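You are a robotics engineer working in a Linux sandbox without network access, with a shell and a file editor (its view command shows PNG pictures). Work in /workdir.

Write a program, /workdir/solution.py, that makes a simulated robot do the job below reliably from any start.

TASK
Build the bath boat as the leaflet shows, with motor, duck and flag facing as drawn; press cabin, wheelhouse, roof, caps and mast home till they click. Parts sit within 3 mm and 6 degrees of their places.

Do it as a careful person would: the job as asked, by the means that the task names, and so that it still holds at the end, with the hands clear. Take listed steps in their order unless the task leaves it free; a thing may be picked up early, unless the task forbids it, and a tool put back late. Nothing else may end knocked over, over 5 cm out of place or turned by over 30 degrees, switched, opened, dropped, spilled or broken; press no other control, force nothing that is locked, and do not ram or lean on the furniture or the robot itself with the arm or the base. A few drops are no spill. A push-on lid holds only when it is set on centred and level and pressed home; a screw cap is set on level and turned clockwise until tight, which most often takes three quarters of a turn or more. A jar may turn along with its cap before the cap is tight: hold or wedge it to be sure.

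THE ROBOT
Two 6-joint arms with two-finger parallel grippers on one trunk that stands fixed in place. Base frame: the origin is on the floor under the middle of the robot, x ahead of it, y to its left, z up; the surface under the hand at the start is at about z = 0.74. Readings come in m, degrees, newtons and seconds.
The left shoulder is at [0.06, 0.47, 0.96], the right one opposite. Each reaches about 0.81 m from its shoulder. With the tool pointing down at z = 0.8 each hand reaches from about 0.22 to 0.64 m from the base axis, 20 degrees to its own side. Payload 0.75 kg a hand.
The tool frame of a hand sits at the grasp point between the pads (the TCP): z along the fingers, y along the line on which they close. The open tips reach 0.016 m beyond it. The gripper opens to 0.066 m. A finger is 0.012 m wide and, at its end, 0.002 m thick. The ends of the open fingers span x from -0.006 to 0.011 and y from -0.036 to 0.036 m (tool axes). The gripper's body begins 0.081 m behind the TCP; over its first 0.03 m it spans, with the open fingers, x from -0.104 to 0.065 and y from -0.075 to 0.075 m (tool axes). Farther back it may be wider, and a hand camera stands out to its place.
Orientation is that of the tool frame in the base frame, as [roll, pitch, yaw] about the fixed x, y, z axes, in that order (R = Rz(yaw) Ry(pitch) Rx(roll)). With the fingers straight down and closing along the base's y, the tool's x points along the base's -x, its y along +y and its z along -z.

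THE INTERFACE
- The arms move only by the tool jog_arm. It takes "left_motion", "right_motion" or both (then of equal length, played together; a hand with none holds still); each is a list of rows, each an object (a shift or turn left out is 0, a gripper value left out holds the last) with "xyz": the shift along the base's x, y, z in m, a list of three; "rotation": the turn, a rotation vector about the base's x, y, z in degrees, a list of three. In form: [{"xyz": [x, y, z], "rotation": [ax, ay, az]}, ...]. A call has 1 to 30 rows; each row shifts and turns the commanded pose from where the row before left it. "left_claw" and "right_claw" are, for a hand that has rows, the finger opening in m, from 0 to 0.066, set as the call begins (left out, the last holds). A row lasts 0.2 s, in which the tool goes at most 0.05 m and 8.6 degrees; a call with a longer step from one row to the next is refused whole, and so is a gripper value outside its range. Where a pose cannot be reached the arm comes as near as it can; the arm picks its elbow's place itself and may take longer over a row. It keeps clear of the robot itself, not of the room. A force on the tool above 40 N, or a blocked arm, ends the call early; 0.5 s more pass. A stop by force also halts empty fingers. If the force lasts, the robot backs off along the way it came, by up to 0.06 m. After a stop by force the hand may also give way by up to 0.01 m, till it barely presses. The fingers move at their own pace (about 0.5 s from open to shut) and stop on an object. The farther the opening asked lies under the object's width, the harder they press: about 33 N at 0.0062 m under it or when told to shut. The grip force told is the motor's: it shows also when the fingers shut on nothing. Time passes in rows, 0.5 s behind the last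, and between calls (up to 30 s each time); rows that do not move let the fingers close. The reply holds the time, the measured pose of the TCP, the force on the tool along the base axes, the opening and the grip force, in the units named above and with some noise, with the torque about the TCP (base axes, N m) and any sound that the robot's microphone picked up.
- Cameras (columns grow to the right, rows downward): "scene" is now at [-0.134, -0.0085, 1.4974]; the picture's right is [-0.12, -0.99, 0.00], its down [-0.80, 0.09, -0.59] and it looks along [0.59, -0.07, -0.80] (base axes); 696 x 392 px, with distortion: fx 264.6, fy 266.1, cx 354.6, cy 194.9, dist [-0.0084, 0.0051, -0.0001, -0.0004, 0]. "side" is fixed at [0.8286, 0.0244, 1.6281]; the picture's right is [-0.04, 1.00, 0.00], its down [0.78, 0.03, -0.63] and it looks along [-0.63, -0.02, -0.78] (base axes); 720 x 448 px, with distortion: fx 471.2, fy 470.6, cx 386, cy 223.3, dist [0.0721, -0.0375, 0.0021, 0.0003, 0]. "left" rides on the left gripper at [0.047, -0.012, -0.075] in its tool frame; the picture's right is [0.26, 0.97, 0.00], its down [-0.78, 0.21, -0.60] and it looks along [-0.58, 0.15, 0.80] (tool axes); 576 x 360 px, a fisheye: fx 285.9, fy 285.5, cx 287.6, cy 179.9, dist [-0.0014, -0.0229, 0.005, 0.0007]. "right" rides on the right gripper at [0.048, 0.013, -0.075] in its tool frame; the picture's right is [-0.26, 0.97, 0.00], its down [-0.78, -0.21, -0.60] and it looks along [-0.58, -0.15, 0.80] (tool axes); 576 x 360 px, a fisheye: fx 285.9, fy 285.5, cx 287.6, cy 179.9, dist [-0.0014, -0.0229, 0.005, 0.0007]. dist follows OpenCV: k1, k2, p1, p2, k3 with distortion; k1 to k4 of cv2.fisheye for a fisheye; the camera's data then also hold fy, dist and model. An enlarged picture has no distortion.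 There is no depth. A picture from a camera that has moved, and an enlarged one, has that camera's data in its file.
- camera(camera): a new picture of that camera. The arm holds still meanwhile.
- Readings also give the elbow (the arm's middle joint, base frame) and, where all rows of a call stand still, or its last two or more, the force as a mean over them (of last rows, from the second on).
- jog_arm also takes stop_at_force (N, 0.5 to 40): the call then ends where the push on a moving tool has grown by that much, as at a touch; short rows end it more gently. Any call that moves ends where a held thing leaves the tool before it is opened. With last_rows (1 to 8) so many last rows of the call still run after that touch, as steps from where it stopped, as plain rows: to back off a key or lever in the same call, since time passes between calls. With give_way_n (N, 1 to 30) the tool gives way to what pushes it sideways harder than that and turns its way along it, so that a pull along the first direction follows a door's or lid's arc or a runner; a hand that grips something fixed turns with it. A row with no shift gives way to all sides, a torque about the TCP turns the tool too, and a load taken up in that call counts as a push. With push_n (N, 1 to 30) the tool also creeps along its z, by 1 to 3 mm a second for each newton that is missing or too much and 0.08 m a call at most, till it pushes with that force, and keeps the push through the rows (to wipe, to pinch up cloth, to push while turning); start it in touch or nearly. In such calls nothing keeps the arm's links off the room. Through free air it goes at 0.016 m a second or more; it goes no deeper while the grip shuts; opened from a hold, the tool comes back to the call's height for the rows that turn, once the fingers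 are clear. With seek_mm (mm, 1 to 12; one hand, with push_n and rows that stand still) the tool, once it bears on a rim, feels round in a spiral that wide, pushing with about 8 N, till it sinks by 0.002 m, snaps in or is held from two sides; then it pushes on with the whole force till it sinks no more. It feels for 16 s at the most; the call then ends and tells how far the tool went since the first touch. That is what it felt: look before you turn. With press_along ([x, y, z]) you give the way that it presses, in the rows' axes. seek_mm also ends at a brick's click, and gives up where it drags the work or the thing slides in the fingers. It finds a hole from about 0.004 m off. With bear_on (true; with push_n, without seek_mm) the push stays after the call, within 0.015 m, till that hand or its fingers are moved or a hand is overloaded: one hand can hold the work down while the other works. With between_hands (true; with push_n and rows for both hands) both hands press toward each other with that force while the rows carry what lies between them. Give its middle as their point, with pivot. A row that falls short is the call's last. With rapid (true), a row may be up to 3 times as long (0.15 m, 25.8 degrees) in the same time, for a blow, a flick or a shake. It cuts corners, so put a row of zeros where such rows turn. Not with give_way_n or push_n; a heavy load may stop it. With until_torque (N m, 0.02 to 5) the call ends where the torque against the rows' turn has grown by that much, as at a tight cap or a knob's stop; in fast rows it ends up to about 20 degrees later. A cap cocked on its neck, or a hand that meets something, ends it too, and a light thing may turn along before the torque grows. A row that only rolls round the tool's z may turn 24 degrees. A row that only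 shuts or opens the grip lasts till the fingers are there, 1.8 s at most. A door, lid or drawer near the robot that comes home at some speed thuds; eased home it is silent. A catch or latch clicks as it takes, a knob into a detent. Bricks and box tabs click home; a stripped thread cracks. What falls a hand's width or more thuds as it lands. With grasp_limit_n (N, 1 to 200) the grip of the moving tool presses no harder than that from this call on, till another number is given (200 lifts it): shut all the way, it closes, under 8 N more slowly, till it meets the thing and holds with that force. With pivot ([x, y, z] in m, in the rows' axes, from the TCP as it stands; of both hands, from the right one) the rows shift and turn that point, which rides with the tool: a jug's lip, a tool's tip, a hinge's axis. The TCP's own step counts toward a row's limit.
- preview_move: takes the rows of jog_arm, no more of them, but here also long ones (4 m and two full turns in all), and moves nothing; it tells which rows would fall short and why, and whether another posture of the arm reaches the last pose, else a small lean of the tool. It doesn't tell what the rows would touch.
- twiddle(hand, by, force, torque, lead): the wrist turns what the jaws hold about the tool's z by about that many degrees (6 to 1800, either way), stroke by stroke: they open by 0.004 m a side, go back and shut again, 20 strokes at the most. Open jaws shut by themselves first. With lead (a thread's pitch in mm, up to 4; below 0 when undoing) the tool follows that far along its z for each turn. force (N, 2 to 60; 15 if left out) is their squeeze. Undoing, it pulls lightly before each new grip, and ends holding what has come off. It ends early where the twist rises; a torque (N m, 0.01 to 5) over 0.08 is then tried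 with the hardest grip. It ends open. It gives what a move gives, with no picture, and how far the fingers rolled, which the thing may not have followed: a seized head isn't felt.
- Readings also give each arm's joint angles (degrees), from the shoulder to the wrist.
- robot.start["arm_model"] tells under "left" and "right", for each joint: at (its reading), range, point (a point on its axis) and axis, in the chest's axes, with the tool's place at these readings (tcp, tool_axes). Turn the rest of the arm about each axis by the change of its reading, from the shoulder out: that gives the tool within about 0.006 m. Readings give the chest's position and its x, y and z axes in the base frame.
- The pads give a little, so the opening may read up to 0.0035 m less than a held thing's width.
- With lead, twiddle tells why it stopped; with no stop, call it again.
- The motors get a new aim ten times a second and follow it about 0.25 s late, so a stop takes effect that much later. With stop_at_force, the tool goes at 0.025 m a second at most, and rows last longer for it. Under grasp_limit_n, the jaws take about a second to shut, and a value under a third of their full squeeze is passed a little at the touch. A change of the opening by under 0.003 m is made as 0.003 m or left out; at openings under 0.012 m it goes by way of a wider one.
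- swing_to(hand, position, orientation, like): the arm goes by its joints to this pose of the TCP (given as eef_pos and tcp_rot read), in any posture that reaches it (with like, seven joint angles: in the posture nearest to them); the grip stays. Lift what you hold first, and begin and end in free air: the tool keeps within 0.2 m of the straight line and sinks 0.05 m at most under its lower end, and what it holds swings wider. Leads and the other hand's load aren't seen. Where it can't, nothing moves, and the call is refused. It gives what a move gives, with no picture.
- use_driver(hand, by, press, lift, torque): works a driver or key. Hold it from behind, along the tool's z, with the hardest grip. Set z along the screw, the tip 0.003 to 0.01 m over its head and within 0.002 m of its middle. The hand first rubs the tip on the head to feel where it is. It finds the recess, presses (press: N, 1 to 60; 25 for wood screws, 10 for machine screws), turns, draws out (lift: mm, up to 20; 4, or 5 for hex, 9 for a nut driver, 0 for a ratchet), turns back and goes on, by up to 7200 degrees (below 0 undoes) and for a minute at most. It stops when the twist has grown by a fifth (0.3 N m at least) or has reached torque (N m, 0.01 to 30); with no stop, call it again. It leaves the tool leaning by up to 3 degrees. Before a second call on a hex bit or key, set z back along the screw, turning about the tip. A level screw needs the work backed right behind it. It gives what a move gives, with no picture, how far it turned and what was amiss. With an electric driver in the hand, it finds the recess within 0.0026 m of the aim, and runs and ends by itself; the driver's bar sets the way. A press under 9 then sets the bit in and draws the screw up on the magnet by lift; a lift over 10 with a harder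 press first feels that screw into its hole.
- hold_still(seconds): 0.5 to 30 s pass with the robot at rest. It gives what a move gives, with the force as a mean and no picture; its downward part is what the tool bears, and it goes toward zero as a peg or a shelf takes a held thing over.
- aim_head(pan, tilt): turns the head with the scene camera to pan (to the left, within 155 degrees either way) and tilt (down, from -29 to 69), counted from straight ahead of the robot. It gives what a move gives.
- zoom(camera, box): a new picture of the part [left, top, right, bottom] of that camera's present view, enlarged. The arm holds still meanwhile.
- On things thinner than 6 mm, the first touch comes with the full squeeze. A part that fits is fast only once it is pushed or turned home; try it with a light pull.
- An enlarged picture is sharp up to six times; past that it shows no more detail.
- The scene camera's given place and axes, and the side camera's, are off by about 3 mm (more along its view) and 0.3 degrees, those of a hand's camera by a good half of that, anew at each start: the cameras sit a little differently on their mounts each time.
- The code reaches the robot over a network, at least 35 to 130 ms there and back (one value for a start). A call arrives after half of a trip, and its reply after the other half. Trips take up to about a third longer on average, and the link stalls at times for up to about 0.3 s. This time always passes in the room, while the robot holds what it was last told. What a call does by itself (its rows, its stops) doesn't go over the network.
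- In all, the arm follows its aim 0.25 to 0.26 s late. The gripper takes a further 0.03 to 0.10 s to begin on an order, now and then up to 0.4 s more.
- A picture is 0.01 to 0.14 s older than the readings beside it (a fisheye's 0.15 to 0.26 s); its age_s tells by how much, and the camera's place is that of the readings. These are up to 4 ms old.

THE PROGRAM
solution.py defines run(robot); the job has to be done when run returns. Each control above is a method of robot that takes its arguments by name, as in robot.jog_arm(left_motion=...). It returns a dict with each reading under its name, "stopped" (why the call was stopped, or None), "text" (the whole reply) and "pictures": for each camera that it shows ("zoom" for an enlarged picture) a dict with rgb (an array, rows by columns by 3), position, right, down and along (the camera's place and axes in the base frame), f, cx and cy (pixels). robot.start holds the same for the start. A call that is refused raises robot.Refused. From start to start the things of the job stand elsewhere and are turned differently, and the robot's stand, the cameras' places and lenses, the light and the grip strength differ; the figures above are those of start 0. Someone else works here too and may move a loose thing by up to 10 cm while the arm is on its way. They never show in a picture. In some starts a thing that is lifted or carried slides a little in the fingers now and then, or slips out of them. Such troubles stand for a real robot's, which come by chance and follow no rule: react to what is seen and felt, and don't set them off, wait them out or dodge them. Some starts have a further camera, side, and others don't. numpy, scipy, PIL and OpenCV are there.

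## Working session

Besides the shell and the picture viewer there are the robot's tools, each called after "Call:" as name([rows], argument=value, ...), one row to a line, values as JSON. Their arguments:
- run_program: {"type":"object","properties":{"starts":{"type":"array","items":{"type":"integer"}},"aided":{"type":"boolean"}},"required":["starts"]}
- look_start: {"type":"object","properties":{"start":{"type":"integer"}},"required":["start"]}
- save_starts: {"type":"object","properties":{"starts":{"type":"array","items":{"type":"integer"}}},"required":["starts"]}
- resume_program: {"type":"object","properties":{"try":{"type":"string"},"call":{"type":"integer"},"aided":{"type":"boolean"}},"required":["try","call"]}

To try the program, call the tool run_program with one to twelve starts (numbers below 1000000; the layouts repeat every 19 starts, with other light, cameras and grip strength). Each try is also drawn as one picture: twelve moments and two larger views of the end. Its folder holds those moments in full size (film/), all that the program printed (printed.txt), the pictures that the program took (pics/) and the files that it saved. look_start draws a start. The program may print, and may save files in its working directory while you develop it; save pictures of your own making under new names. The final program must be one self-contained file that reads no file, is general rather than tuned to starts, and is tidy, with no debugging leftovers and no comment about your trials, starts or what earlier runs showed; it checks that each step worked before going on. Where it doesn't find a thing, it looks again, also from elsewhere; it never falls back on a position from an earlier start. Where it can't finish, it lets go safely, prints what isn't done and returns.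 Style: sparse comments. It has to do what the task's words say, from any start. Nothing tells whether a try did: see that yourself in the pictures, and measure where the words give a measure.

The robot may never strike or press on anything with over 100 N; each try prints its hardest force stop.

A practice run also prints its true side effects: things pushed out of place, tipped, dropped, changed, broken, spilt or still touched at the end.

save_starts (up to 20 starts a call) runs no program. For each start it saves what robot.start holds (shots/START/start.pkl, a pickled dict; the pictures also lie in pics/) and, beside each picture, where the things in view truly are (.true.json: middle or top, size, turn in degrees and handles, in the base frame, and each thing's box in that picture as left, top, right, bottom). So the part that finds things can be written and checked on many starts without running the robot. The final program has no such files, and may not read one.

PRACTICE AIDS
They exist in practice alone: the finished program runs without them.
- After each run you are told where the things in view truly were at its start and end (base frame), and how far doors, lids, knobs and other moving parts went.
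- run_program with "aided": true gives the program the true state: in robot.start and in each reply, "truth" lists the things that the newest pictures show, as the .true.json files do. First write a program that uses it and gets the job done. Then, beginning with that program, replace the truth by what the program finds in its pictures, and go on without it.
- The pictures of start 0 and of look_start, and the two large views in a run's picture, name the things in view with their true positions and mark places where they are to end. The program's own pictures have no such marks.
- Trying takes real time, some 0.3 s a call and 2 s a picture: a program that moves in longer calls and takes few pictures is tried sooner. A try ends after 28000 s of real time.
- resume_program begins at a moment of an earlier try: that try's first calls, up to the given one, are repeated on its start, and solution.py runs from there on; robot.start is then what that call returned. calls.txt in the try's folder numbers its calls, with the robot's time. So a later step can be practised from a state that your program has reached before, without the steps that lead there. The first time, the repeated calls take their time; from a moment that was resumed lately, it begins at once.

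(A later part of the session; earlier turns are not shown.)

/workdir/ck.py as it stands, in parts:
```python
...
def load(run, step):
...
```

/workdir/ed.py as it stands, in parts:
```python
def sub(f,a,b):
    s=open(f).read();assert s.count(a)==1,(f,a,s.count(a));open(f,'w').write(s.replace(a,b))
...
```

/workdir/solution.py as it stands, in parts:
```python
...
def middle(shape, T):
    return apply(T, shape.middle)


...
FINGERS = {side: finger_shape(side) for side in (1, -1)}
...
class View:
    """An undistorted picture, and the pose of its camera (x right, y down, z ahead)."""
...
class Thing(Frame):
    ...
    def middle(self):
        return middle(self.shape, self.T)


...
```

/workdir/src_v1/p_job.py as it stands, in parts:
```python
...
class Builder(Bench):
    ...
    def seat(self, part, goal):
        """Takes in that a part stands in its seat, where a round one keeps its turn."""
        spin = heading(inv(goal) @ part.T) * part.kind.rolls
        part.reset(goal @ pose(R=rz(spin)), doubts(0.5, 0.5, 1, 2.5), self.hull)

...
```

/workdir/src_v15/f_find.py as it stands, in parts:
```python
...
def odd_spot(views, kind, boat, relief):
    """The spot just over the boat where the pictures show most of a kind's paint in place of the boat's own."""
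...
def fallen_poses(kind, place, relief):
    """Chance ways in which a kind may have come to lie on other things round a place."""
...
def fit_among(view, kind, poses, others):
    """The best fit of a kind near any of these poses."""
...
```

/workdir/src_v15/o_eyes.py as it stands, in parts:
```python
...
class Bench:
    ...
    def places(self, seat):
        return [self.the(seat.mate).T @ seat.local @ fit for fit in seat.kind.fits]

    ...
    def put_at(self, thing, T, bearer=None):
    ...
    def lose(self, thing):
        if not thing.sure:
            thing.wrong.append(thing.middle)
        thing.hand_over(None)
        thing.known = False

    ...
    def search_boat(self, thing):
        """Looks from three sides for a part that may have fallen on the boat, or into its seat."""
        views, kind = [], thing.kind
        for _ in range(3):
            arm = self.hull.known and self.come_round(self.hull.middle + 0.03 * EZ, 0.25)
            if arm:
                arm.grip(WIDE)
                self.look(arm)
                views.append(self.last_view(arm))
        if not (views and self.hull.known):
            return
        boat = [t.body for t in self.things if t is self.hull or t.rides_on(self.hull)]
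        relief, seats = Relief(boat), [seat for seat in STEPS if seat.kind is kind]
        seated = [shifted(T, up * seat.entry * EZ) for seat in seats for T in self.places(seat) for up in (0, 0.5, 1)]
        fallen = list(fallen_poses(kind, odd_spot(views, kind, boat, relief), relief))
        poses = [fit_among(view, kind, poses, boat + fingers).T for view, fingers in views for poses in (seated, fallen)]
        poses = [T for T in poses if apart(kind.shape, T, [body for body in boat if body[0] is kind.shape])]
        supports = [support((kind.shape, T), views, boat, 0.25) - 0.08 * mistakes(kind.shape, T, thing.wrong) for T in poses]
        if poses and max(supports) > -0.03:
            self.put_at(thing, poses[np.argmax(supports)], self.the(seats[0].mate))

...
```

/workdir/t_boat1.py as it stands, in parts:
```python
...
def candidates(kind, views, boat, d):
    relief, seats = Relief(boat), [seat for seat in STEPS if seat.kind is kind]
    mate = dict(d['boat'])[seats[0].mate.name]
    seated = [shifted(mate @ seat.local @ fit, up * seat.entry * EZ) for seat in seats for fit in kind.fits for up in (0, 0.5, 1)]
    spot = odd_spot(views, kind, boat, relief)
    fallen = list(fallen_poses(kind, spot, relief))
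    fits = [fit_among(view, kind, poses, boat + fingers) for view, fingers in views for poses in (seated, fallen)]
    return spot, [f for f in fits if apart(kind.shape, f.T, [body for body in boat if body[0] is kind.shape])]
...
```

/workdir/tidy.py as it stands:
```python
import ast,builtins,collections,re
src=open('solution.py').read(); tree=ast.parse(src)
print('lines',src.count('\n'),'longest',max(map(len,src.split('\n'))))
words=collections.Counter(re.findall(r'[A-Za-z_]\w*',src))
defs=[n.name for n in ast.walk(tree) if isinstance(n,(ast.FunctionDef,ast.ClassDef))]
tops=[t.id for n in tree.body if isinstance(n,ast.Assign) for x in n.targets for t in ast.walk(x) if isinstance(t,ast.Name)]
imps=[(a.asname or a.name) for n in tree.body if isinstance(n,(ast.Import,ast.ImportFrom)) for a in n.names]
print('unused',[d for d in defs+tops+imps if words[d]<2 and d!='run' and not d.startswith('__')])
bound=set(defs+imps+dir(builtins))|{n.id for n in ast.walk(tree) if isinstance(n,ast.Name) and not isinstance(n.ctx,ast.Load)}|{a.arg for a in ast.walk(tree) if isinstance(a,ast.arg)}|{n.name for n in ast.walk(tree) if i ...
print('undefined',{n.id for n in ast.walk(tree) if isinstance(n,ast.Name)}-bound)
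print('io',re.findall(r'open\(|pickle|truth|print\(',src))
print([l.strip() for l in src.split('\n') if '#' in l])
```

View /workdir/t.png

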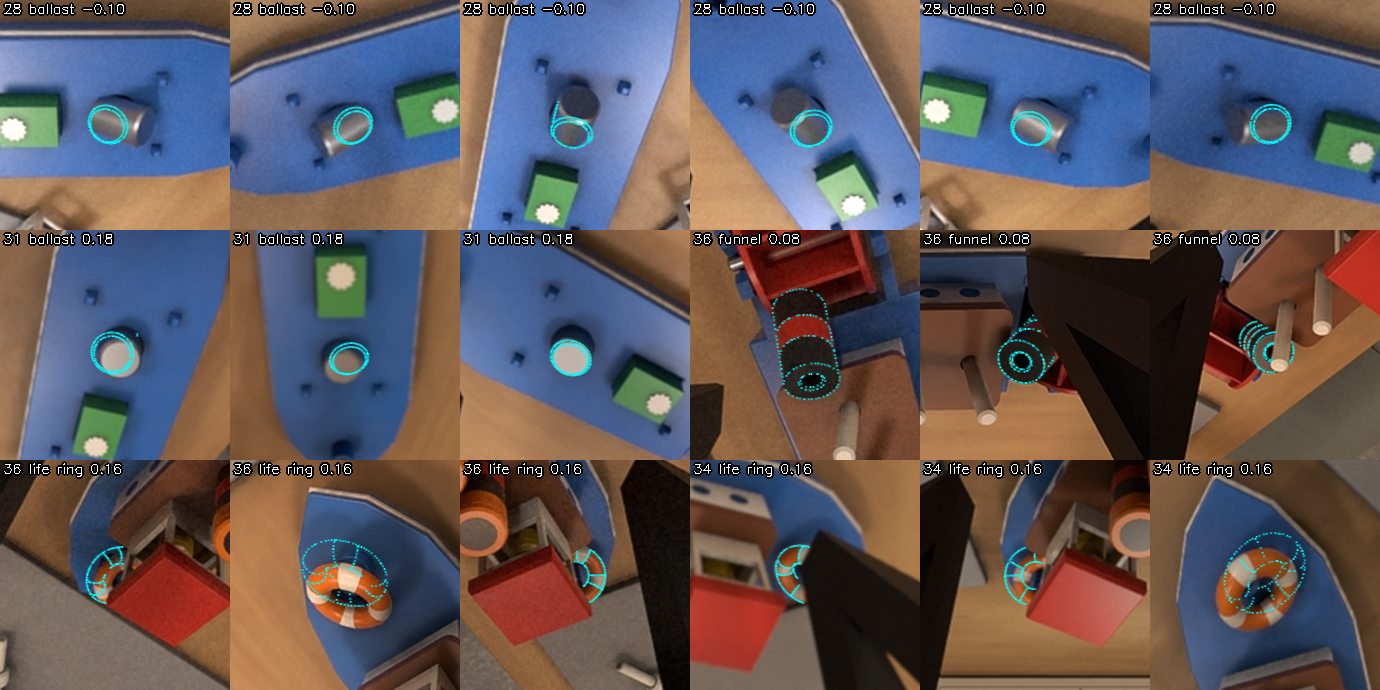

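Call:
save_starts(starts=[134])

```text
shots/134: start.pkl, pics/000_scene.true.json, pics/000_right.true.json, pics/000_left.true.json, pics/000_side.true.json
```

```bash
cd /workdir; export OMP_NUM_THREADS=1 OPENBLAS_NUM_THREADS=1; python3 - <<'E'
from ed import *
f='src/o_eyes.py'
sub(f,'''        fallen = list(fallen_poses(kind, odd_spot(views, kind, boat, relief), relief))
        poses = [fit_among(view, kind, poses, boat + fingers).T for view, fingers in views for poses in (seated, fallen)]
''','''        spots = [odd_spot(views, kind, boat, relief)] + [self.places(seat)[0][:3, 3] for seat in seats]
        guesses = [seated] + [list(fallen_poses(kind, spot, relief)) for spot in spots]
        poses = [fit_among(view, kind, some, boat + fingers).T for view, fingers in views for some in guesses]
''')
f='t_boat1.py'
sub(f,'''    fits = [fit_among(view, kind, poses, boat + fingers) for view, fingers in views for poses in (seated, fallen)]''',
'''    more = [list(fallen_poses(kind, (mate @ seat.local)[:3, 3], relief)) for seat in seats]
    fits = [fit_among(view, kind, poses, boat + fingers) for view, fingers in views for poses in (seated, fallen, *more)]''')
E
(timeout 200 python3 t_boat1.py t.png runs/053_start28/boat*.pkl runs/053_start29/boat0984.pkl runs/053_start32/boat0626.pkl runs/053_start30/boat0123.pkl runs/053_start36/boat1005.pkl > a.txt 2>&1 & timeout 200 python3 t_boat1.py t2.png runs/052_start24/boat0868.pkl runs/053_start36/boat0493.pkl runs/053_start37/boat0255.pkl runs/053_start34/boat0908.pkl runs/053_start36/boat0391.pkl runs/053_start33/boat0859.pkl > b.txt 2>&1; wait); cut -d'|' -f1 a.txt b.txt
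cp -r src src_v16; cat src/*.py > solution.py; cp solution.py sol_054.py; python3 tidy.py | tail -20; grep -nE "log\(|STATE|pickle|open\(|truth" solution.py | head; awk 'length>135' solution.py | wc -l
```

```text
053_start28/boat0263.pkl ballast spot err 83 best -0.08 err 5 gap -3 
053_start28/boat0346.pkl ballast spot err 82 best -0.05 err 8 gap -9 
053_start29/boat0984.pkl mast spot err 45 best -0.39 err 795 gap 9 
053_start32/boat0626.pkl funnel spot err 98 best -0.26 err 34 gap -10 
053_start30/boat0123.pkl motor spot err 187 best -0.50 err 218 gap -17 
053_start36/boat1005.pkl life ring spot err 117 best 0.16 err 13 gap -19 
052_start24/boat0868.pkl roof spot err 113 best -0.12 err 824 gap 5 
053_start36/boat0493.pkl wheelhouse spot err 299 best -0.44 err 328 gap 47 
053_start37/boat0255.pkl cabin spot err 325 best -0.15 err 374 gap 1 
053_start34/boat0908.pkl cap spot err 15 best -0.05 err 17 gap -9 
053_start36/boat0391.pkl duck spot err 205 best -0.48 err 174 gap 2 
053_start33/boat0859.pkl life ring spot err 183 best -0.27 err 217 gap -14 
lines 2805 longest 132
unused []
undefined set()
io ['print(']
['# ---------------------------------------------------------------- shapes (drawn in mm)', '# ---------------------------------------------------------------- colours', '# Red, green, blue in plain light; log gloss; spread of brightness; share in deep shade.', '# ---------------------------------------------------------------- the kit', "# A finger's sections: z, then from and to along the tool's x, and outward from its pad.", '# ---------------------------------------------------------------- seeing', '# ---------------------------------------------------------------- finding things', "# ---------------------------------------------------------------- the arms'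 geometry", '# ---------------------------------------------------------------- what is believed to be where', '# ---------------------------------------------------------------- planning', '# ---------------------------------------------------------------- moving an arm', '# ---------------------------------------------------------------- keeping track of the things', '# ---------------------------------------------------------------- building']
253:    odds = np.clip(np.log(density / usual), -4, 2.5)
0
```

```bash
cd /workdir; export OMP_NUM_THREADS=1 OPENBLAS_NUM_THREADS=1; python3 - <<'E'
from ed import *
sub('src/o_eyes.py','if poses and max(supports) > -0.03:\n            self.put_at(thing, poses[np.argmax(supports)], self.the','if poses and max(supports) > 0:\n            self.put_at(thing, poses[np.argmax(supports)], self.the')
E
cat > t_boat2.py <<'E'
from ck import *
import types
for run, step, f in [a.split(':') for a in sys.argv[1:]]:
    b = load(run, int(step)); d = pickle.load(open(f'runs/{run}/boat{f}.pkl', 'rb'))
    for t in b.things: t.conviction = 0.0
    b.hull.local = dict(d['boat'])['hull']
    part = next(t for t in b.things if t.name == d['name'] and not t.built); b.lose(part); part.wrong = []
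    views = iter([(View(dict(rgb=cv2.imdecode(v['png'], 1), f=v['f'], cx=v['centre'][0] + .5, cy=v['centre'][1] + .5), v['T']), [(FINGERS[s], T) for s, T in zip((1, -1), v['fingers'])]) for v in d['views']])
    b.come_round = lambda *a: types.SimpleNamespace(grip=lambda w: None); b.look = lambda a: None; b.last_view = lambda a: next(views)
    b.search_boat(part); print(run, part.name, part.known, np.round(part.middle * 1000), 'in the run', np.round(middle(part.shape, d['T']) * 1000), flush=True)
E
(timeout 150 python3 t_boat2.py 053_start30:12:0982 053_start36:8:0732 053_start35:0:0142 > a.txt 2>&1 & timeout 150 python3 t_boat2.py 053_start30:2:0351 053_start34:11:0908 053_start30:5:0566 > b.txt 2>&1; wait); cat a.txt b.txt
rm -r src_v16; cp -r src src_v16; cat src/*.py > solution.py; cp solution.py sol_054.py; python3 tidy.py | head -4
```

```text
053_start30 life ring True [ 263. -129.  786.] in the run [ 263. -129.  786.]
053_start36 funnel True [336.  74. 801.] in the run [334.  73. 800.]
053_start35 motor True [284. -29. 776.] in the run [284. -29. 776.]
053_start30 paddle wheel True [372.  49. 772.] in the run [372.  49. 772.]
053_start34 cap False [ 341. -364.  751.] in the run [392.  83. 746.]
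053_start30 duck True [301. -79. 826.] in the run [301. -79. 826.]
lines 2805 longest 132
unused []
undefined set()
io ['print(']
```

Call:
run_program(starts=[139,140,141,142,143,144,145,146,147,148,149,150])

```text
start 139: the program ran to its end; ended at 1482 s after 859 calls; force stops 0; side effects: none; picture: runs/055_start139/film.png
truly, at the start (base frame, m): toy boat hull middle [0.406, 0.029, 0.763], turned 105.0 degrees; ballast weight middle [0.462, 0.299, 0.763], turned -173.0 degrees; clockwork motor middle [0.525, 0.245, 0.756], turned 2.0 degrees; paddle wheel middle [0.453, 0.405, 0.775], turned -97.0 degrees; upper deck middle [0.281, 0.4, 0.759], turned -97.0 degrees; duck captain middle [0.354, 0.299, 0.761], turned -156.0 degrees; boat funnel middle [0.377, -0.35, 0.766], turned 126.0 degrees; boat funnel middle [0.296, -0.181, 0.766], turned -175.0 degrees; toy life ring middle [0.432, -0.355, 0.753], turned 101.0 degrees; boat cabin middle [0.37, 0.389, 0.787], turned -97.0 degrees; wheelhouse middle [0.296, 0.277, 0.765], turned -138.0 degrees; wheelhouse roof middle [0.388, -0.179, 0.755], turned 154.0 degrees; funnel cap middle [0.362, -0.408, 0.754], turned -63.0 degrees; funnel cap middle [0.292, -0.374, 0.754], turned -91.0 degrees; flag mast middle [0.49, -0.399, 0.754], turned -100.0 degrees; boat trim board middle [0.38, -0.285, 0.752], turned -90.0 degrees
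truly, at the end (base frame, m): toy boat hull middle [0.292, -0.003, 0.763], turned -71.0 degrees; ballast weight middle [0.298, -0.021, 0.769], turned 18.0 degrees; clockwork motor middle [0.283, 0.025, 0.77], turned -71.0 degrees; paddle wheel middle [0.257, 0.103, 0.774], turned 109.0 degrees; upper deck middle [0.29, 0.004, 0.807], turned -71.0 degrees; duck captain middle [0.301, -0.029, 0.824], turned -71.0 degrees; boat funnel middle [0.287, 0.014, 0.822], turned 168.0 degrees; boat funnel middle [0.277, 0.043, 0.822], turned 2.0 degrees; toy life ring middle [0.322, -0.088, 0.775], turned -114.0 degrees; boat cabin middle [0.29, 0.005, 0.81], turned -71.0 degrees; wheelhouse middle [0.301, -0.028, 0.825], turned -72.0 degrees; wheelhouse roof middle [0.301, -0.028, 0.848], turned -162.0 degrees; funnel cap middle [0.287, 0.014, 0.847], turned 59.0 degrees; funnel cap middle [0.277, 0.042, 0.847], turned -163.0 degrees; flag mast middle [0.318, -0.079, 0.816], turned -71.0 degrees; boat parts board middle [0.37, 0.344, 0.747], turned -97.0 degrees

start 140: the program ran to its end; ended at 1385 s after 845 calls; force stops 0; side effects: none; picture: runs/055_start140/film.png
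truly, at the start (base frame, m): toy boat hull middle [0.373, 0.024, 0.763], turned -85.0 degrees; ballast weight middle [0.413, 0.235, 0.763], turned 163.0 degrees; clockwork motor middle [0.259, 0.169, 0.752], turned 165.0 degrees; paddle wheel middle [0.417, 0.379, 0.775], turned 19.0 degrees; upper deck middle [0.217, 0.372, 0.759], turned -94.0 degrees; duck captain middle [0.27, 0.243, 0.761], turned -67.0 degrees; boat funnel middle [0.366, -0.202, 0.766], turned 39.0 degrees; boat funnel middle [0.432, -0.234, 0.766], turned -59.0 degrees; toy life ring middle [0.271, -0.18, 0.753], turned 178.0 degrees; boat cabin middle [0.307, 0.366, 0.787], turned -94.0 degrees; wheelhouse middle [0.321, 0.221, 0.765], turned -106.0 degrees; wheelhouse roof middle [0.335, -0.331, 0.755], turned -122.0 degrees; funnel cap middle [0.423, -0.358, 0.754], turned 18.0 degrees; funnel cap middle [0.411, -0.304, 0.754], turned 172.0 degrees; flag mast middle [0.29, -0.401, 0.746], turned -80.0 degrees; boat parts board middle [0.309, 0.321, 0.747], turned -94.0 degrees
truly, at the end (base frame, m): toy boat hull middle [0.333, 0.003, 0.763], turned -45.0 degrees; ballast weight middle [0.346, -0.01, 0.769], turned -31.0 degrees; clockwork motor middle [0.312, 0.025, 0.77], turned -45.0 degrees; paddle wheel middle [0.255, 0.083, 0.774], turned -45.0 degrees; upper deck middle [0.328, 0.009, 0.807], turned -45.0 degrees; duck captain middle [0.353, -0.016, 0.824], turned -48.0 degrees; boat funnel middle [0.299, 0.038, 0.822], turned -56.0 degrees; boat funnel middle [0.321, 0.016, 0.822], turned 2.0 degrees; toy life ring middle [0.397, -0.06, 0.775], turned -59.0 degrees; boat cabin middle [0.328, 0.009, 0.81], turned -45.0 degrees; wheelhouse middle [0.352, -0.015, 0.825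], turned 135.0 degrees; wheelhouse roof middle [0.352, -0.015, 0.848], turned -44.0 degrees; funnel cap middle [0.321, 0.016, 0.847], turned 8.0 degrees; funnel cap middle [0.299, 0.037, 0.847], turned 83.0 degrees; flag mast middle [0.39, -0.054, 0.816], turned -46.0 degrees; boat parts board middle [0.309, 0.321, 0.747], turned -94.0 degrees

start 141: the program ran to its end; ended at 1404 s after 823 calls; force stops 0; side effects: none; picture: runs/055_start141/film.png
truly, at the start (base frame, m): toy boat hull middle [0.415, 0.067, 0.763], turned 110.0 degrees; ballast weight middle [0.408, 0.255, 0.763], turned 33.0 degrees; clockwork motor middle [0.36, 0.215, 0.752], turned 0.0 degrees; paddle wheel middle [0.441, 0.503, 0.771], turned 0.0 degrees; upper deck middle [0.277, 0.415, 0.759], turned -91.0 degrees; duck captain middle [0.495, 0.357, 0.761], turned -56.0 degrees; boat funnel middle [0.397, -0.138, 0.766], turned 114.0 degrees; boat funnel middle [0.443, -0.168, 0.766], turned 158.0 degrees; toy life ring middle [0.51, -0.297, 0.753], turned 71.0 degrees; boat cabin middle [0.408, 0.363, 0.776], turned 104.0 degrees; wheelhouse middle [0.316, 0.311, 0.765], turned -120.0 degrees; wheelhouse roof middle [0.336, -0.104, 0.752], turned -97.0 degrees; funnel cap middle [0.399, -0.369, 0.753], turned 141.0 degrees; funnel cap middle [0.297, -0.305, 0.754], turned -179.0 degrees; flag mast middle [0.322, -0.171, 0.754], turned -80.0 degrees; boat parts board middle [0.371, 0.369, 0.747], turned -91.0 degrees
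truly, at the end (base frame, m): toy boat hull middle [0.282, 0.019, 0.763], turned -90.0 degrees; ballast weight middle [0.282, 0.001, 0.769], turned 132.0 degrees; clockwork motor middle [0.282, 0.048, 0.77], turned -90.0 degrees; paddle wheel middle [0.281, 0.131, 0.774], turned -90.0 degrees; upper deck middle [0.282, 0.027, 0.807], turned -89.0 degrees; duck captain middle [0.283, -0.008, 0.824], turned -88.0 degrees; boat funnel middle [0.282, 0.066, 0.822], turned 83.0 degrees; boat funnel middle [0.283, 0.037, 0.822], turned -125.0 degrees; toy life ring middle [0.283, -0.072, 0.775], turned 166.0 degrees; boat cabin middle [0.282, 0.026, 0.81], turned -90.0 degrees; wheelhouse middle [0.283, -0.007, 0.825], turned 91.0 degrees; wheelhouse roof middle [0.283, -0.007, 0.848], turned 90.0 degrees; funnel cap middle [0.282, 0.036, 0.847], turned -27.0 degrees; funnel cap middle [0.282, 0.066, 0.847], turned -32.0 degrees; flag mast middle [0.283, -0.062, 0.816], turned -89.0 degrees; boat parts board middle [0.371, 0.369, 0.747], turned -91.0 degrees

start 142: the program ran to its end; ended at 1817 s after 1055 calls; force stops 0; side effects: none; picture: runs/055_start142/film.png
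truly, at the start (base frame, m): toy boat hull middle [0.415, -0.034, 0.763], turned -9.0 degrees; ballast weight middle [0.37, 0.127, 0.763], turned 122.0 degrees; clockwork motor middle [0.524, 0.216, 0.752], turned 81.0 degrees; paddle wheel middle [0.465, 0.289, 0.775], turned -98.0 degrees; upper deck middle [0.266, 0.256, 0.759], turned -86.0 degrees; duck captain middle [0.255, 0.363, 0.749], turned 155.0 degrees; boat funnel middle [0.345, -0.166, 0.758], turned -5.0 degrees; boat funnel middle [0.457, -0.536, 0.751], turned 1.0 degrees; toy life ring middle [0.416, -0.306, 0.753], turned -171.0 degrees; boat cabin middle [0.356, 0.262, 0.787], turned -86.0 degrees; wheelhouse middle [0.319, 0.098, 0.765], turned -149.0 degrees; wheelhouse roof middle [0.386, -0.473, 0.755], turned -52.0 degrees; funnel cap middle [0.47, -0.262, 0.754], turned -39.0 degrees; funnel cap middle [0.334, -0.383, 0.754], turned -7.0 degrees; flag mast middle [0.462, -0.439, 0.754], turned 92.0 degrees; boat parts board middle [0.364, 0.217, 0.747], turned -86.0 degrees
truly, at the end (base frame, m): toy boat hull middle [0.343, -0.02, 0.763], turned -151.0 degrees; ballast weight middle [0.328, -0.029, 0.769], turned 127.0 degrees; clockwork motor middle [0.369, -0.006, 0.77], turned -151.0 degrees; paddle wheel middle [0.441, 0.033, 0.774], turned -151.0 degrees; upper deck middle [0.35, -0.016, 0.807], turned -151.0 degrees; duck captain middle [0.319, -0.033, 0.824], turned -154.0 degrees; boat funnel middle [0.385, 0.003, 0.822], turned -78.0 degrees; boat funnel middle [0.359, -0.011, 0.822], turned 93.0 degrees; toy life ring middle [0.264, -0.064, 0.775], turned -106.0 degrees; boat cabin middle [0.35, -0.016, 0.81], turned -151.0 degrees; wheelhouse middle [0.32, -0.032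, 0.825], turned 28.0 degrees; wheelhouse roof middle [0.32, -0.032, 0.848], turned -62.0 degrees; funnel cap middle [0.385, 0.003, 0.847], turned 162.0 degrees; funnel cap middle [0.358, -0.011, 0.847], turned -29.0 degrees; flag mast middle [0.272, -0.058, 0.816], turned -151.0 degrees; boat trim board middle [0.38, -0.385, 0.752], turned -90.0 degrees

start 143: the program ran to its end; ended at 2006 s after 1119 calls; force stops 0; side effects: none; picture: runs/055_start143/film.png
truly, at the start (base frame, m): toy boat hull middle [0.464, 0.044, 0.763], turned 115.0 degrees; ballast weight middle [0.471, 0.479, 0.751], turned 4.0 degrees; clockwork motor middle [0.527, 0.336, 0.764], turned -66.0 degrees; paddle wheel middle [0.51, 0.248, 0.775], turned 101.0 degrees; upper deck middle [0.316, 0.364, 0.759], turned -88.0 degrees; duck captain middle [0.447, 0.237, 0.761], turned 141.0 degrees; boat funnel middle [0.347, -0.325, 0.766], turned -1.0 degrees; boat funnel middle [0.515, -0.432, 0.751], turned -179.0 degrees; toy life ring middle [0.443, -0.152, 0.751], turned -177.0 degrees; boat cabin middle [0.389, 0.442, 0.776], turned -105.0 degrees; wheelhouse middle [0.362, 0.239, 0.765], turned 93.0 degrees; wheelhouse roof middle [0.43, -0.408, 0.755], turned 43.0 degrees; funnel cap middle [0.384, -0.232, 0.754], turned 117.0 degrees; funnel cap middle [0.526, -0.279, 0.754], turned -128.0 degrees; flag mast middle [0.404, -0.335, 0.754], turned 17.0 degrees; boat trim board middle [0.429, -0.284, 0.752], turned -88.0 degrees
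truly, at the end (base frame, m): toy boat hull middle [0.334, -0.01, 0.763], turned -87.0 degrees; ballast weight middle [0.336, -0.029, 0.769], turned 98.0 degrees; clockwork motor middle [0.333, 0.02, 0.77], turned -87.0 degrees; paddle wheel middle [0.331, 0.101, 0.774], turned 94.0 degrees; upper deck middle [0.334, -0.003, 0.807], turned -87.0 degrees; duck captain middle [0.335, -0.038, 0.824], turned -87.0 degrees; boat funnel middle [0.332, 0.037, 0.822], turned -42.0 degrees; boat funnel middle [0.334, 0.007, 0.822], turned 145.0 degrees; toy life ring middle [0.34, -0.101, 0.775], turned -10.0 degrees; boat cabin middle [0.334, -0.003, 0.81], turned -87.0 degrees; wheelhouse middle [0.336, -0.037, 0.825], turned 93.0 degrees; wheelhouse roof middle [0.336, -0.037, 0.848], turned -178.0 degrees; funnel cap middle [0.332, 0.037, 0.847], turned 84.0 degrees; funnel cap middle [0.333, 0.007, 0.847], turned 21.0 degrees; flag mast middle [0.339, -0.091, 0.816], turned -86.0 degrees; boat parts board middle [0.412, 0.321, 0.747], turned -88.0 degrees

start 144: the program ran to its end; ended at 1247 s after 756 calls; force stops 0; side effects: none; picture: runs/055_start144/film.png
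truly, at the start (base frame, m): toy boat hull middle [0.409, -0.047, 0.763], turned 171.0 degrees; ballast weight middle [0.406, 0.185, 0.763], turned -13.0 degrees; clockwork motor middle [0.457, 0.12, 0.764], turned 43.0 degrees; paddle wheel middle [0.507, 0.4, 0.766], turned -145.0 degrees; upper deck middle [0.285, 0.27, 0.759], turned -90.0 degrees; duck captain middle [0.454, 0.21, 0.761], turned -93.0 degrees; boat funnel middle [0.522, -0.522, 0.755], turned -104.0 degrees; boat funnel middle [0.446, -0.442, 0.766], turned 17.0 degrees; toy life ring middle [0.327, -0.515, 0.752], turned -123.0 degrees; boat cabin middle [0.375, 0.27, 0.787], turned -90.0 degrees; wheelhouse middle [0.531, 0.197, 0.762], turned 1.0 degrees; wheelhouse roof middle [0.375, -0.289, 0.755], turned -60.0 degrees; funnel cap middle [0.332, -0.415, 0.754], turned 30.0 degrees; funnel cap middle [0.296, -0.362, 0.754], turned -49.0 degrees; flag mast middle [0.43, -0.315, 0.754], turned 148.0 degrees; boat parts board middle [0.38, 0.225, 0.747], turned -90.0 degrees
truly, at the end (base frame, m): toy boat hull middle [0.295, -0.039, 0.763], turned -103.0 degrees; ballast weight middle [0.291, -0.057, 0.769], turned -88.0 degrees; clockwork motor middle [0.302, -0.01, 0.77], turned -103.0 degrees; paddle wheel middle [0.321, 0.07, 0.774], turned 77.0 degrees; upper deck middle [0.297, -0.031, 0.807], turned -104.0 degrees; duck captain middle [0.288, -0.065, 0.824], turned -101.0 degrees; boat funnel middle [0.299, -0.022, 0.822], turned -13.0 degrees; boat funnel middle [0.306, 0.008, 0.822], turned 165.0 degrees; toy life ring middle [0.275, -0.127, 0.775], turned 92.0 degrees; boat cabin middle [0.297, -0.031, 0.81], turned -103.0 degrees; wheelhouse middle [0.288, -0.064, 0.825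], turned 76.0 degrees; wheelhouse roof middle [0.288, -0.064, 0.848], turned -14.0 degrees; funnel cap middle [0.299, -0.021, 0.847], turned 60.0 degrees; funnel cap middle [0.306, 0.008, 0.847], turned 56.0 degrees; flag mast middle [0.277, -0.117, 0.816], turned -102.0 degrees; boat trim board middle [0.379, -0.391, 0.752], turned -96.0 degrees

start 145: the program ran to its end; ended at 1327 s after 758 calls; force stops 0; side effects: none; picture: runs/055_start145/film.png
truly, at the start (base frame, m): toy boat hull middle [0.466, 0.024, 0.763], turned 101.0 degrees; ballast weight middle [0.321, 0.279, 0.763], turned -6.0 degrees; clockwork motor middle [0.462, 0.199, 0.76], turned 90.0 degrees; paddle wheel middle [0.443, 0.409, 0.775], turned -91.0 degrees; upper deck middle [0.272, 0.386, 0.759], turned -91.0 degrees; duck captain middle [0.282, 0.286, 0.761], turned -121.0 degrees; boat funnel middle [0.5, -0.295, 0.766], turned -31.0 degrees; boat funnel middle [0.413, -0.358, 0.766], turned -86.0 degrees; toy life ring middle [0.285, -0.301, 0.753], turned -92.0 degrees; boat cabin middle [0.362, 0.384, 0.787], turned -91.0 degrees; wheelhouse middle [0.305, 0.203, 0.762], turned -102.0 degrees; wheelhouse roof middle [0.362, -0.282, 0.755], turned -70.0 degrees; funnel cap middle [0.282, -0.217, 0.754], turned -72.0 degrees; funnel cap middle [0.346, -0.404, 0.754], turned 176.0 degrees; flag mast middle [0.471, -0.165, 0.751], turned -146.0 degrees; boat parts board middle [0.366, 0.339, 0.747], turned -91.0 degrees
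truly, at the end (base frame, m): toy boat hull middle [0.293, -0.002, 0.763], turned -73.0 degrees; ballast weight middle [0.298, -0.02, 0.769], turned -68.0 degrees; clockwork motor middle [0.284, 0.026, 0.77], turned -71.0 degrees; paddle wheel middle [0.261, 0.105, 0.774], turned -73.0 degrees; upper deck middle [0.291, 0.005, 0.807], turned -72.0 degrees; duck captain middle [0.301, -0.028, 0.824], turned -70.0 degrees; boat funnel middle [0.279, 0.043, 0.822], turned 179.0 degrees; boat funnel middle [0.288, 0.014, 0.822], turned -17.0 degrees; toy life ring middle [0.32, -0.089, 0.775], turned -27.0 degrees; boat cabin middle [0.291, 0.005, 0.81], turned -73.0 degrees; wheelhouse middle [0.301, -0.027, 0.825], turned -162.0 degrees; wheelhouse roof middle [0.301, -0.027, 0.848], turned -162.0 degrees; funnel cap middle [0.279, 0.043, 0.847], turned -99.0 degrees; funnel cap middle [0.288, 0.014, 0.847], turned -120.0 degrees; flag mast middle [0.317, -0.079, 0.816], turned -72.0 degrees; boat parts board middle [0.366, 0.339, 0.747], turned -91.0 degrees

start 146: the program ran to its end; ended at 1446 s after 839 calls; force stops 0; side effects: none; picture: runs/055_start146/film.png
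truly, at the start (base frame, m): toy boat hull middle [0.34, -0.08, 0.763], turned -104.0 degrees; ballast weight middle [0.347, 0.135, 0.763], turned 150.0 degrees; clockwork motor middle [0.428, 0.073, 0.752], turned -48.0 degrees; paddle wheel middle [0.394, 0.3, 0.775], turned -91.0 degrees; upper deck middle [0.224, 0.277, 0.759], turned -91.0 degrees; duck captain middle [0.435, 0.151, 0.761], turned -36.0 degrees; boat funnel middle [0.444, -0.391, 0.766], turned -75.0 degrees; boat funnel middle [0.231, -0.484, 0.766], turned 9.0 degrees; toy life ring middle [0.373, -0.413, 0.753], turned 36.0 degrees; boat cabin middle [0.314, 0.275, 0.787], turned -91.0 degrees; wheelhouse middle [0.411, 0.206, 0.765], turned 41.0 degrees; wheelhouse roof middle [0.329, -0.279, 0.755], turned 129.0 degrees; funnel cap middle [0.32, -0.346, 0.754], turned -96.0 degrees; funnel cap middle [0.32, -0.47, 0.754], turned 104.0 degrees; flag mast middle [0.43, -0.321, 0.752], turned 110.0 degrees; boat parts board middle [0.318, 0.23, 0.747], turned -91.0 degrees
truly, at the end (base frame, m): toy boat hull middle [0.324, -0.025, 0.763], turned -37.0 degrees; ballast weight middle [0.34, -0.036, 0.769], turned 81.0 degrees; clockwork motor middle [0.301, -0.007, 0.77], turned -37.0 degrees; paddle wheel middle [0.235, 0.041, 0.774], turned -37.0 degrees; upper deck middle [0.319, -0.021, 0.807], turned -36.0 degrees; duck captain middle [0.347, -0.041, 0.824], turned -36.0 degrees; boat funnel middle [0.286, 0.003, 0.822], turned -56.0 degrees; boat funnel middle [0.31, -0.015, 0.822], turned 179.0 degrees; toy life ring middle [0.397, -0.08, 0.775], turned 160.0 degrees; boat cabin middle [0.318, -0.021, 0.81], turned -37.0 degrees; wheelhouse middle [0.346, -0.041, 0.825],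 turned 144.0 degrees; wheelhouse roof middle [0.346, -0.041, 0.848], turned 143.0 degrees; funnel cap middle [0.286, 0.003, 0.847], turned -11.0 degrees; funnel cap middle [0.31, -0.015, 0.847], turned -129.0 degrees; flag mast middle [0.389, -0.074, 0.816], turned -35.0 degrees; boat trim board middle [0.321, -0.388, 0.752], turned -93.0 degrees

start 147: the program ran to its end; ended at 1337 s after 794 calls; force stops 0; side effects: none; picture: runs/055_start147/film.png
truly, at the start (base frame, m): toy boat hull middle [0.407, -0.09, 0.763], turned 78.0 degrees; ballast weight middle [0.436, 0.375, 0.751], turned 2.0 degrees; clockwork motor middle [0.467, 0.266, 0.763], turned -89.0 degrees; paddle wheel middle [0.391, 0.115, 0.775], turned -2.0 degrees; upper deck middle [0.228, 0.257, 0.759], turned -89.0 degrees; duck captain middle [0.281, 0.157, 0.761], turned 89.0 degrees; boat funnel middle [0.352, -0.263, 0.766], turned 60.0 degrees; boat funnel middle [0.449, -0.497, 0.766], turned 45.0 degrees; toy life ring middle [0.328, -0.512, 0.752], turned 28.0 degrees; boat cabin middle [0.318, 0.259, 0.787], turned -89.0 degrees; wheelhouse middle [0.325, 0.093, 0.765], turned -57.0 degrees; wheelhouse roof middle [0.264, -0.322, 0.755], turned -67.0 degrees; funnel cap middle [0.377, -0.308, 0.754], turned -172.0 degrees; funnel cap middle [0.405, -0.261, 0.754], turned 6.0 degrees; flag mast middle [0.457, -0.354, 0.751], turned 164.0 degrees; boat parts board middle [0.324, 0.214, 0.747], turned -89.0 degrees
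truly, at the end (base frame, m): toy boat hull middle [0.331, -0.016, 0.763], turned -14.0 degrees; ballast weight middle [0.348, -0.021, 0.769], turned -69.0 degrees; clockwork motor middle [0.303, -0.009, 0.77], turned -14.0 degrees; paddle wheel middle [0.223, 0.012, 0.774], turned -15.0 degrees; upper deck middle [0.324, -0.015, 0.807], turned -15.0 degrees; duck captain middle [0.358, -0.023, 0.824], turned -17.0 degrees; boat funnel middle [0.285, -0.005, 0.822], turned 150.0 degrees; boat funnel middle [0.314, -0.012, 0.822], turned 133.0 degrees; toy life ring middle [0.419, -0.04, 0.775], turned -59.0 degrees; boat cabin middle [0.324, -0.014, 0.81], turned -15.0 degrees; wheelhouse middle [0.357, -0.023, 0.825], turned 166.0 degrees; wheelhouse roof middle [0.357, -0.023, 0.848], turned -104.0 degrees; funnel cap middle [0.314, -0.012, 0.847], turned -165.0 degrees; funnel cap middle [0.285, -0.004, 0.847], turned 142.0 degrees; flag mast middle [0.409, -0.037, 0.816], turned -13.0 degrees; boat trim board middle [0.33, -0.385, 0.752], turned -90.0 degrees

start 148: the program ran to its end; ended at 1612 s after 969 calls; force stops 0; side effects: none; picture: runs/055_start148/film.png
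truly, at the start (base frame, m): toy boat hull middle [0.339, 0.02, 0.763], turned 159.0 degrees; ballast weight middle [0.377, 0.249, 0.763], turned -20.0 degrees; clockwork motor middle [0.482, 0.231, 0.752], turned -137.0 degrees; paddle wheel middle [0.402, 0.439, 0.775], turned -93.0 degrees; upper deck middle [0.231, 0.423, 0.759], turned -93.0 degrees; duck captain middle [0.477, 0.335, 0.749], turned -57.0 degrees; boat funnel middle [0.491, -0.22, 0.751], turned 105.0 degrees; boat funnel middle [0.353, -0.13, 0.766], turned 127.0 degrees; toy life ring middle [0.39, -0.204, 0.753], turned 127.0 degrees; boat cabin middle [0.321, 0.418, 0.787], turned -93.0 degrees; wheelhouse middle [0.269, 0.259, 0.765], turned -156.0 degrees; wheelhouse roof middle [0.265, -0.326, 0.755], turned 93.0 degrees; funnel cap middle [0.341, -0.359, 0.751], turned 66.0 degrees; funnel cap middle [0.308, -0.176, 0.754], turned -70.0 degrees; flag mast middle [0.237, -0.158, 0.754], turned -2.0 degrees; boat parts board middle [0.323, 0.373, 0.747], turned -93.0 degrees
truly, at the end (base frame, m): toy boat hull middle [0.324, 0.004, 0.763], turned -29.0 degrees; ballast weight middle [0.341, -0.005, 0.769], turned -148.0 degrees; clockwork motor middle [0.298, 0.019, 0.77], turned -29.0 degrees; paddle wheel middle [0.228, 0.061, 0.774], turned 151.0 degrees; upper deck middle [0.318, 0.008, 0.807], turned -30.0 degrees; duck captain middle [0.348, -0.009, 0.824], turned -30.0 degrees; boat funnel middle [0.308, 0.013, 0.822], turned 174.0 degrees; boat funnel middle [0.283, 0.028, 0.822], turned 153.0 degrees; toy life ring middle [0.403, -0.04, 0.775], turned -89.0 degrees; boat cabin middle [0.318, 0.008, 0.81], turned -29.0 degrees; wheelhouse middle [0.347, -0.009, 0.825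], turned 60.0 degrees; wheelhouse roof middle [0.347, -0.009, 0.848], turned 150.0 degrees; funnel cap middle [0.309, 0.013, 0.847], turned -48.0 degrees; funnel cap middle [0.283, 0.028, 0.847], turned 79.0 degrees; flag mast middle [0.395, -0.035, 0.816], turned -30.0 degrees; boat parts board middle [0.323, 0.373, 0.747], turned -93.0 degrees

start 149: the program ran to its end; ended at 1351 s after 807 calls; force stops 0; side effects: none; picture: runs/055_start149/film.png
truly, at the start (base frame, m): toy boat hull middle [0.426, -0.117, 0.763], turned 74.0 degrees; ballast weight middle [0.385, 0.046, 0.763], turned 77.0 degrees; clockwork motor middle [0.283, 0.045, 0.764], turned -92.0 degrees; paddle wheel middle [0.417, 0.238, 0.775], turned 105.0 degrees; upper deck middle [0.296, 0.241, 0.759], turned 179.0 degrees; duck captain middle [0.296, 0.307, 0.753], turned -105.0 degrees; boat funnel middle [0.346, -0.486, 0.766], turned -122.0 degrees; boat funnel middle [0.228, -0.425, 0.766], turned -108.0 degrees; toy life ring middle [0.406, -0.46, 0.753], turned -42.0 degrees; boat cabin middle [0.31, 0.132, 0.776], turned -81.0 degrees; wheelhouse middle [0.414, 0.163, 0.765], turned 69.0 degrees; wheelhouse roof middle [0.283, -0.392, 0.755], turned -26.0 degrees; funnel cap middle [0.46, -0.513, 0.752], turned -81.0 degrees; funnel cap middle [0.316, -0.532, 0.754], turned 128.0 degrees; flag mast middle [0.392, -0.385, 0.754], turned -83.0 degrees; boat trim board middle [0.315, -0.446, 0.752], turned -86.0 degrees
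truly, at the end (base frame, m): toy boat hull middle [0.314, -0.029, 0.763], turned 1.0 degrees; ballast weight middle [0.333, -0.029, 0.769], turned -148.0 degrees; clockwork motor middle [0.285, -0.03, 0.77], turned 1.0 degrees; paddle wheel middle [0.203, -0.033, 0.774], turned -179.0 degrees; upper deck middle [0.307, -0.03, 0.807], turned 0.0 degrees; duck captain middle [0.342, -0.03, 0.824], turned 0.0 degrees; boat funnel middle [0.297, -0.03, 0.822], turned 63.0 degrees; boat funnel middle [0.267, -0.031, 0.822], turned -108.0 degrees; toy life ring middle [0.404, -0.027, 0.775], turned 123.0 degrees; boat cabin middle [0.307, -0.03, 0.81], turned 1.0 degrees; wheelhouse middle [0.341, -0.03, 0.825], turned -90.0 degrees; wheelhouse roof middle [0.341, -0.03, 0.848], turned -90.0 degrees; funnel cap middle [0.297, -0.03, 0.847], turned 64.0 degrees; funnel cap middle [0.267, -0.03, 0.847], turned -95.0 degrees; flag mast middle [0.395, -0.028, 0.816], turned 1.0 degrees; boat trim board middle [0.315, -0.446, 0.752], turned -86.0 degrees

start 150: the program ran to its end; ended at 1430 s after 835 calls; force stops 0; side effects: none; picture: runs/055_start150/film.png
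truly, at the start (base frame, m): toy boat hull middle [0.457, 0.022, 0.763], turned 1.0 degrees; ballast weight middle [0.586, 0.272, 0.751], turned 90.0 degrees; clockwork motor middle [0.444, 0.256, 0.764], turned 144.0 degrees; paddle wheel middle [0.505, 0.396, 0.775], turned -90.0 degrees; upper deck middle [0.335, 0.37, 0.759], turned -90.0 degrees; duck captain middle [0.488, 0.444, 0.761], turned 163.0 degrees; boat funnel middle [0.54, -0.128, 0.751], turned -2.0 degrees; boat funnel middle [0.516, -0.448, 0.751], turned 174.0 degrees; toy life ring middle [0.392, -0.401, 0.753], turned 47.0 degrees; boat cabin middle [0.425, 0.37, 0.787], turned -90.0 degrees; wheelhouse middle [0.372, 0.251, 0.765], turned 65.0 degrees; wheelhouse roof middle [0.376, -0.182, 0.755], turned 58.0 degrees; funnel cap middle [0.375, -0.337, 0.754], turned -164.0 degrees; funnel cap middle [0.525, -0.209, 0.754], turned 128.0 degrees; flag mast middle [0.356, -0.276, 0.754], turned 27.0 degrees; boat parts board middle [0.43, 0.325, 0.747], turned -90.0 degrees
truly, at the end (base frame, m): toy boat hull middle [0.352, -0.016, 0.763], turned -87.0 degrees; ballast weight middle [0.353, -0.035, 0.769], turned -156.0 degrees; clockwork motor middle [0.351, 0.013, 0.77], turned -87.0 degrees; paddle wheel middle [0.347, 0.095, 0.774], turned -87.0 degrees; upper deck middle [0.351, -0.008, 0.807], turned -88.0 degrees; duck captain middle [0.352, -0.044, 0.823], turned -88.0 degrees; boat funnel middle [0.35, 0.031, 0.822], turned -55.0 degrees; boat funnel middle [0.351, 0.001, 0.822], turned 161.0 degrees; toy life ring middle [0.356, -0.107, 0.775], turned 108.0 degrees; boat cabin middle [0.352, -0.009, 0.809], turned -87.0 degrees; wheelhouse middle [0.352, -0.042, 0.825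], turned 1.0 degrees; wheelhouse roof middle [0.352, -0.042, 0.848], turned 91.0 degrees; funnel cap middle [0.351, 0.001, 0.847], turned -130.0 degrees; funnel cap middle [0.35, 0.031, 0.847], turned 56.0 degrees; flag mast middle [0.356, -0.097, 0.816], turned -87.0 degrees; boat parts board middle [0.43, 0.325, 0.747], turned -90.0 degrees
```

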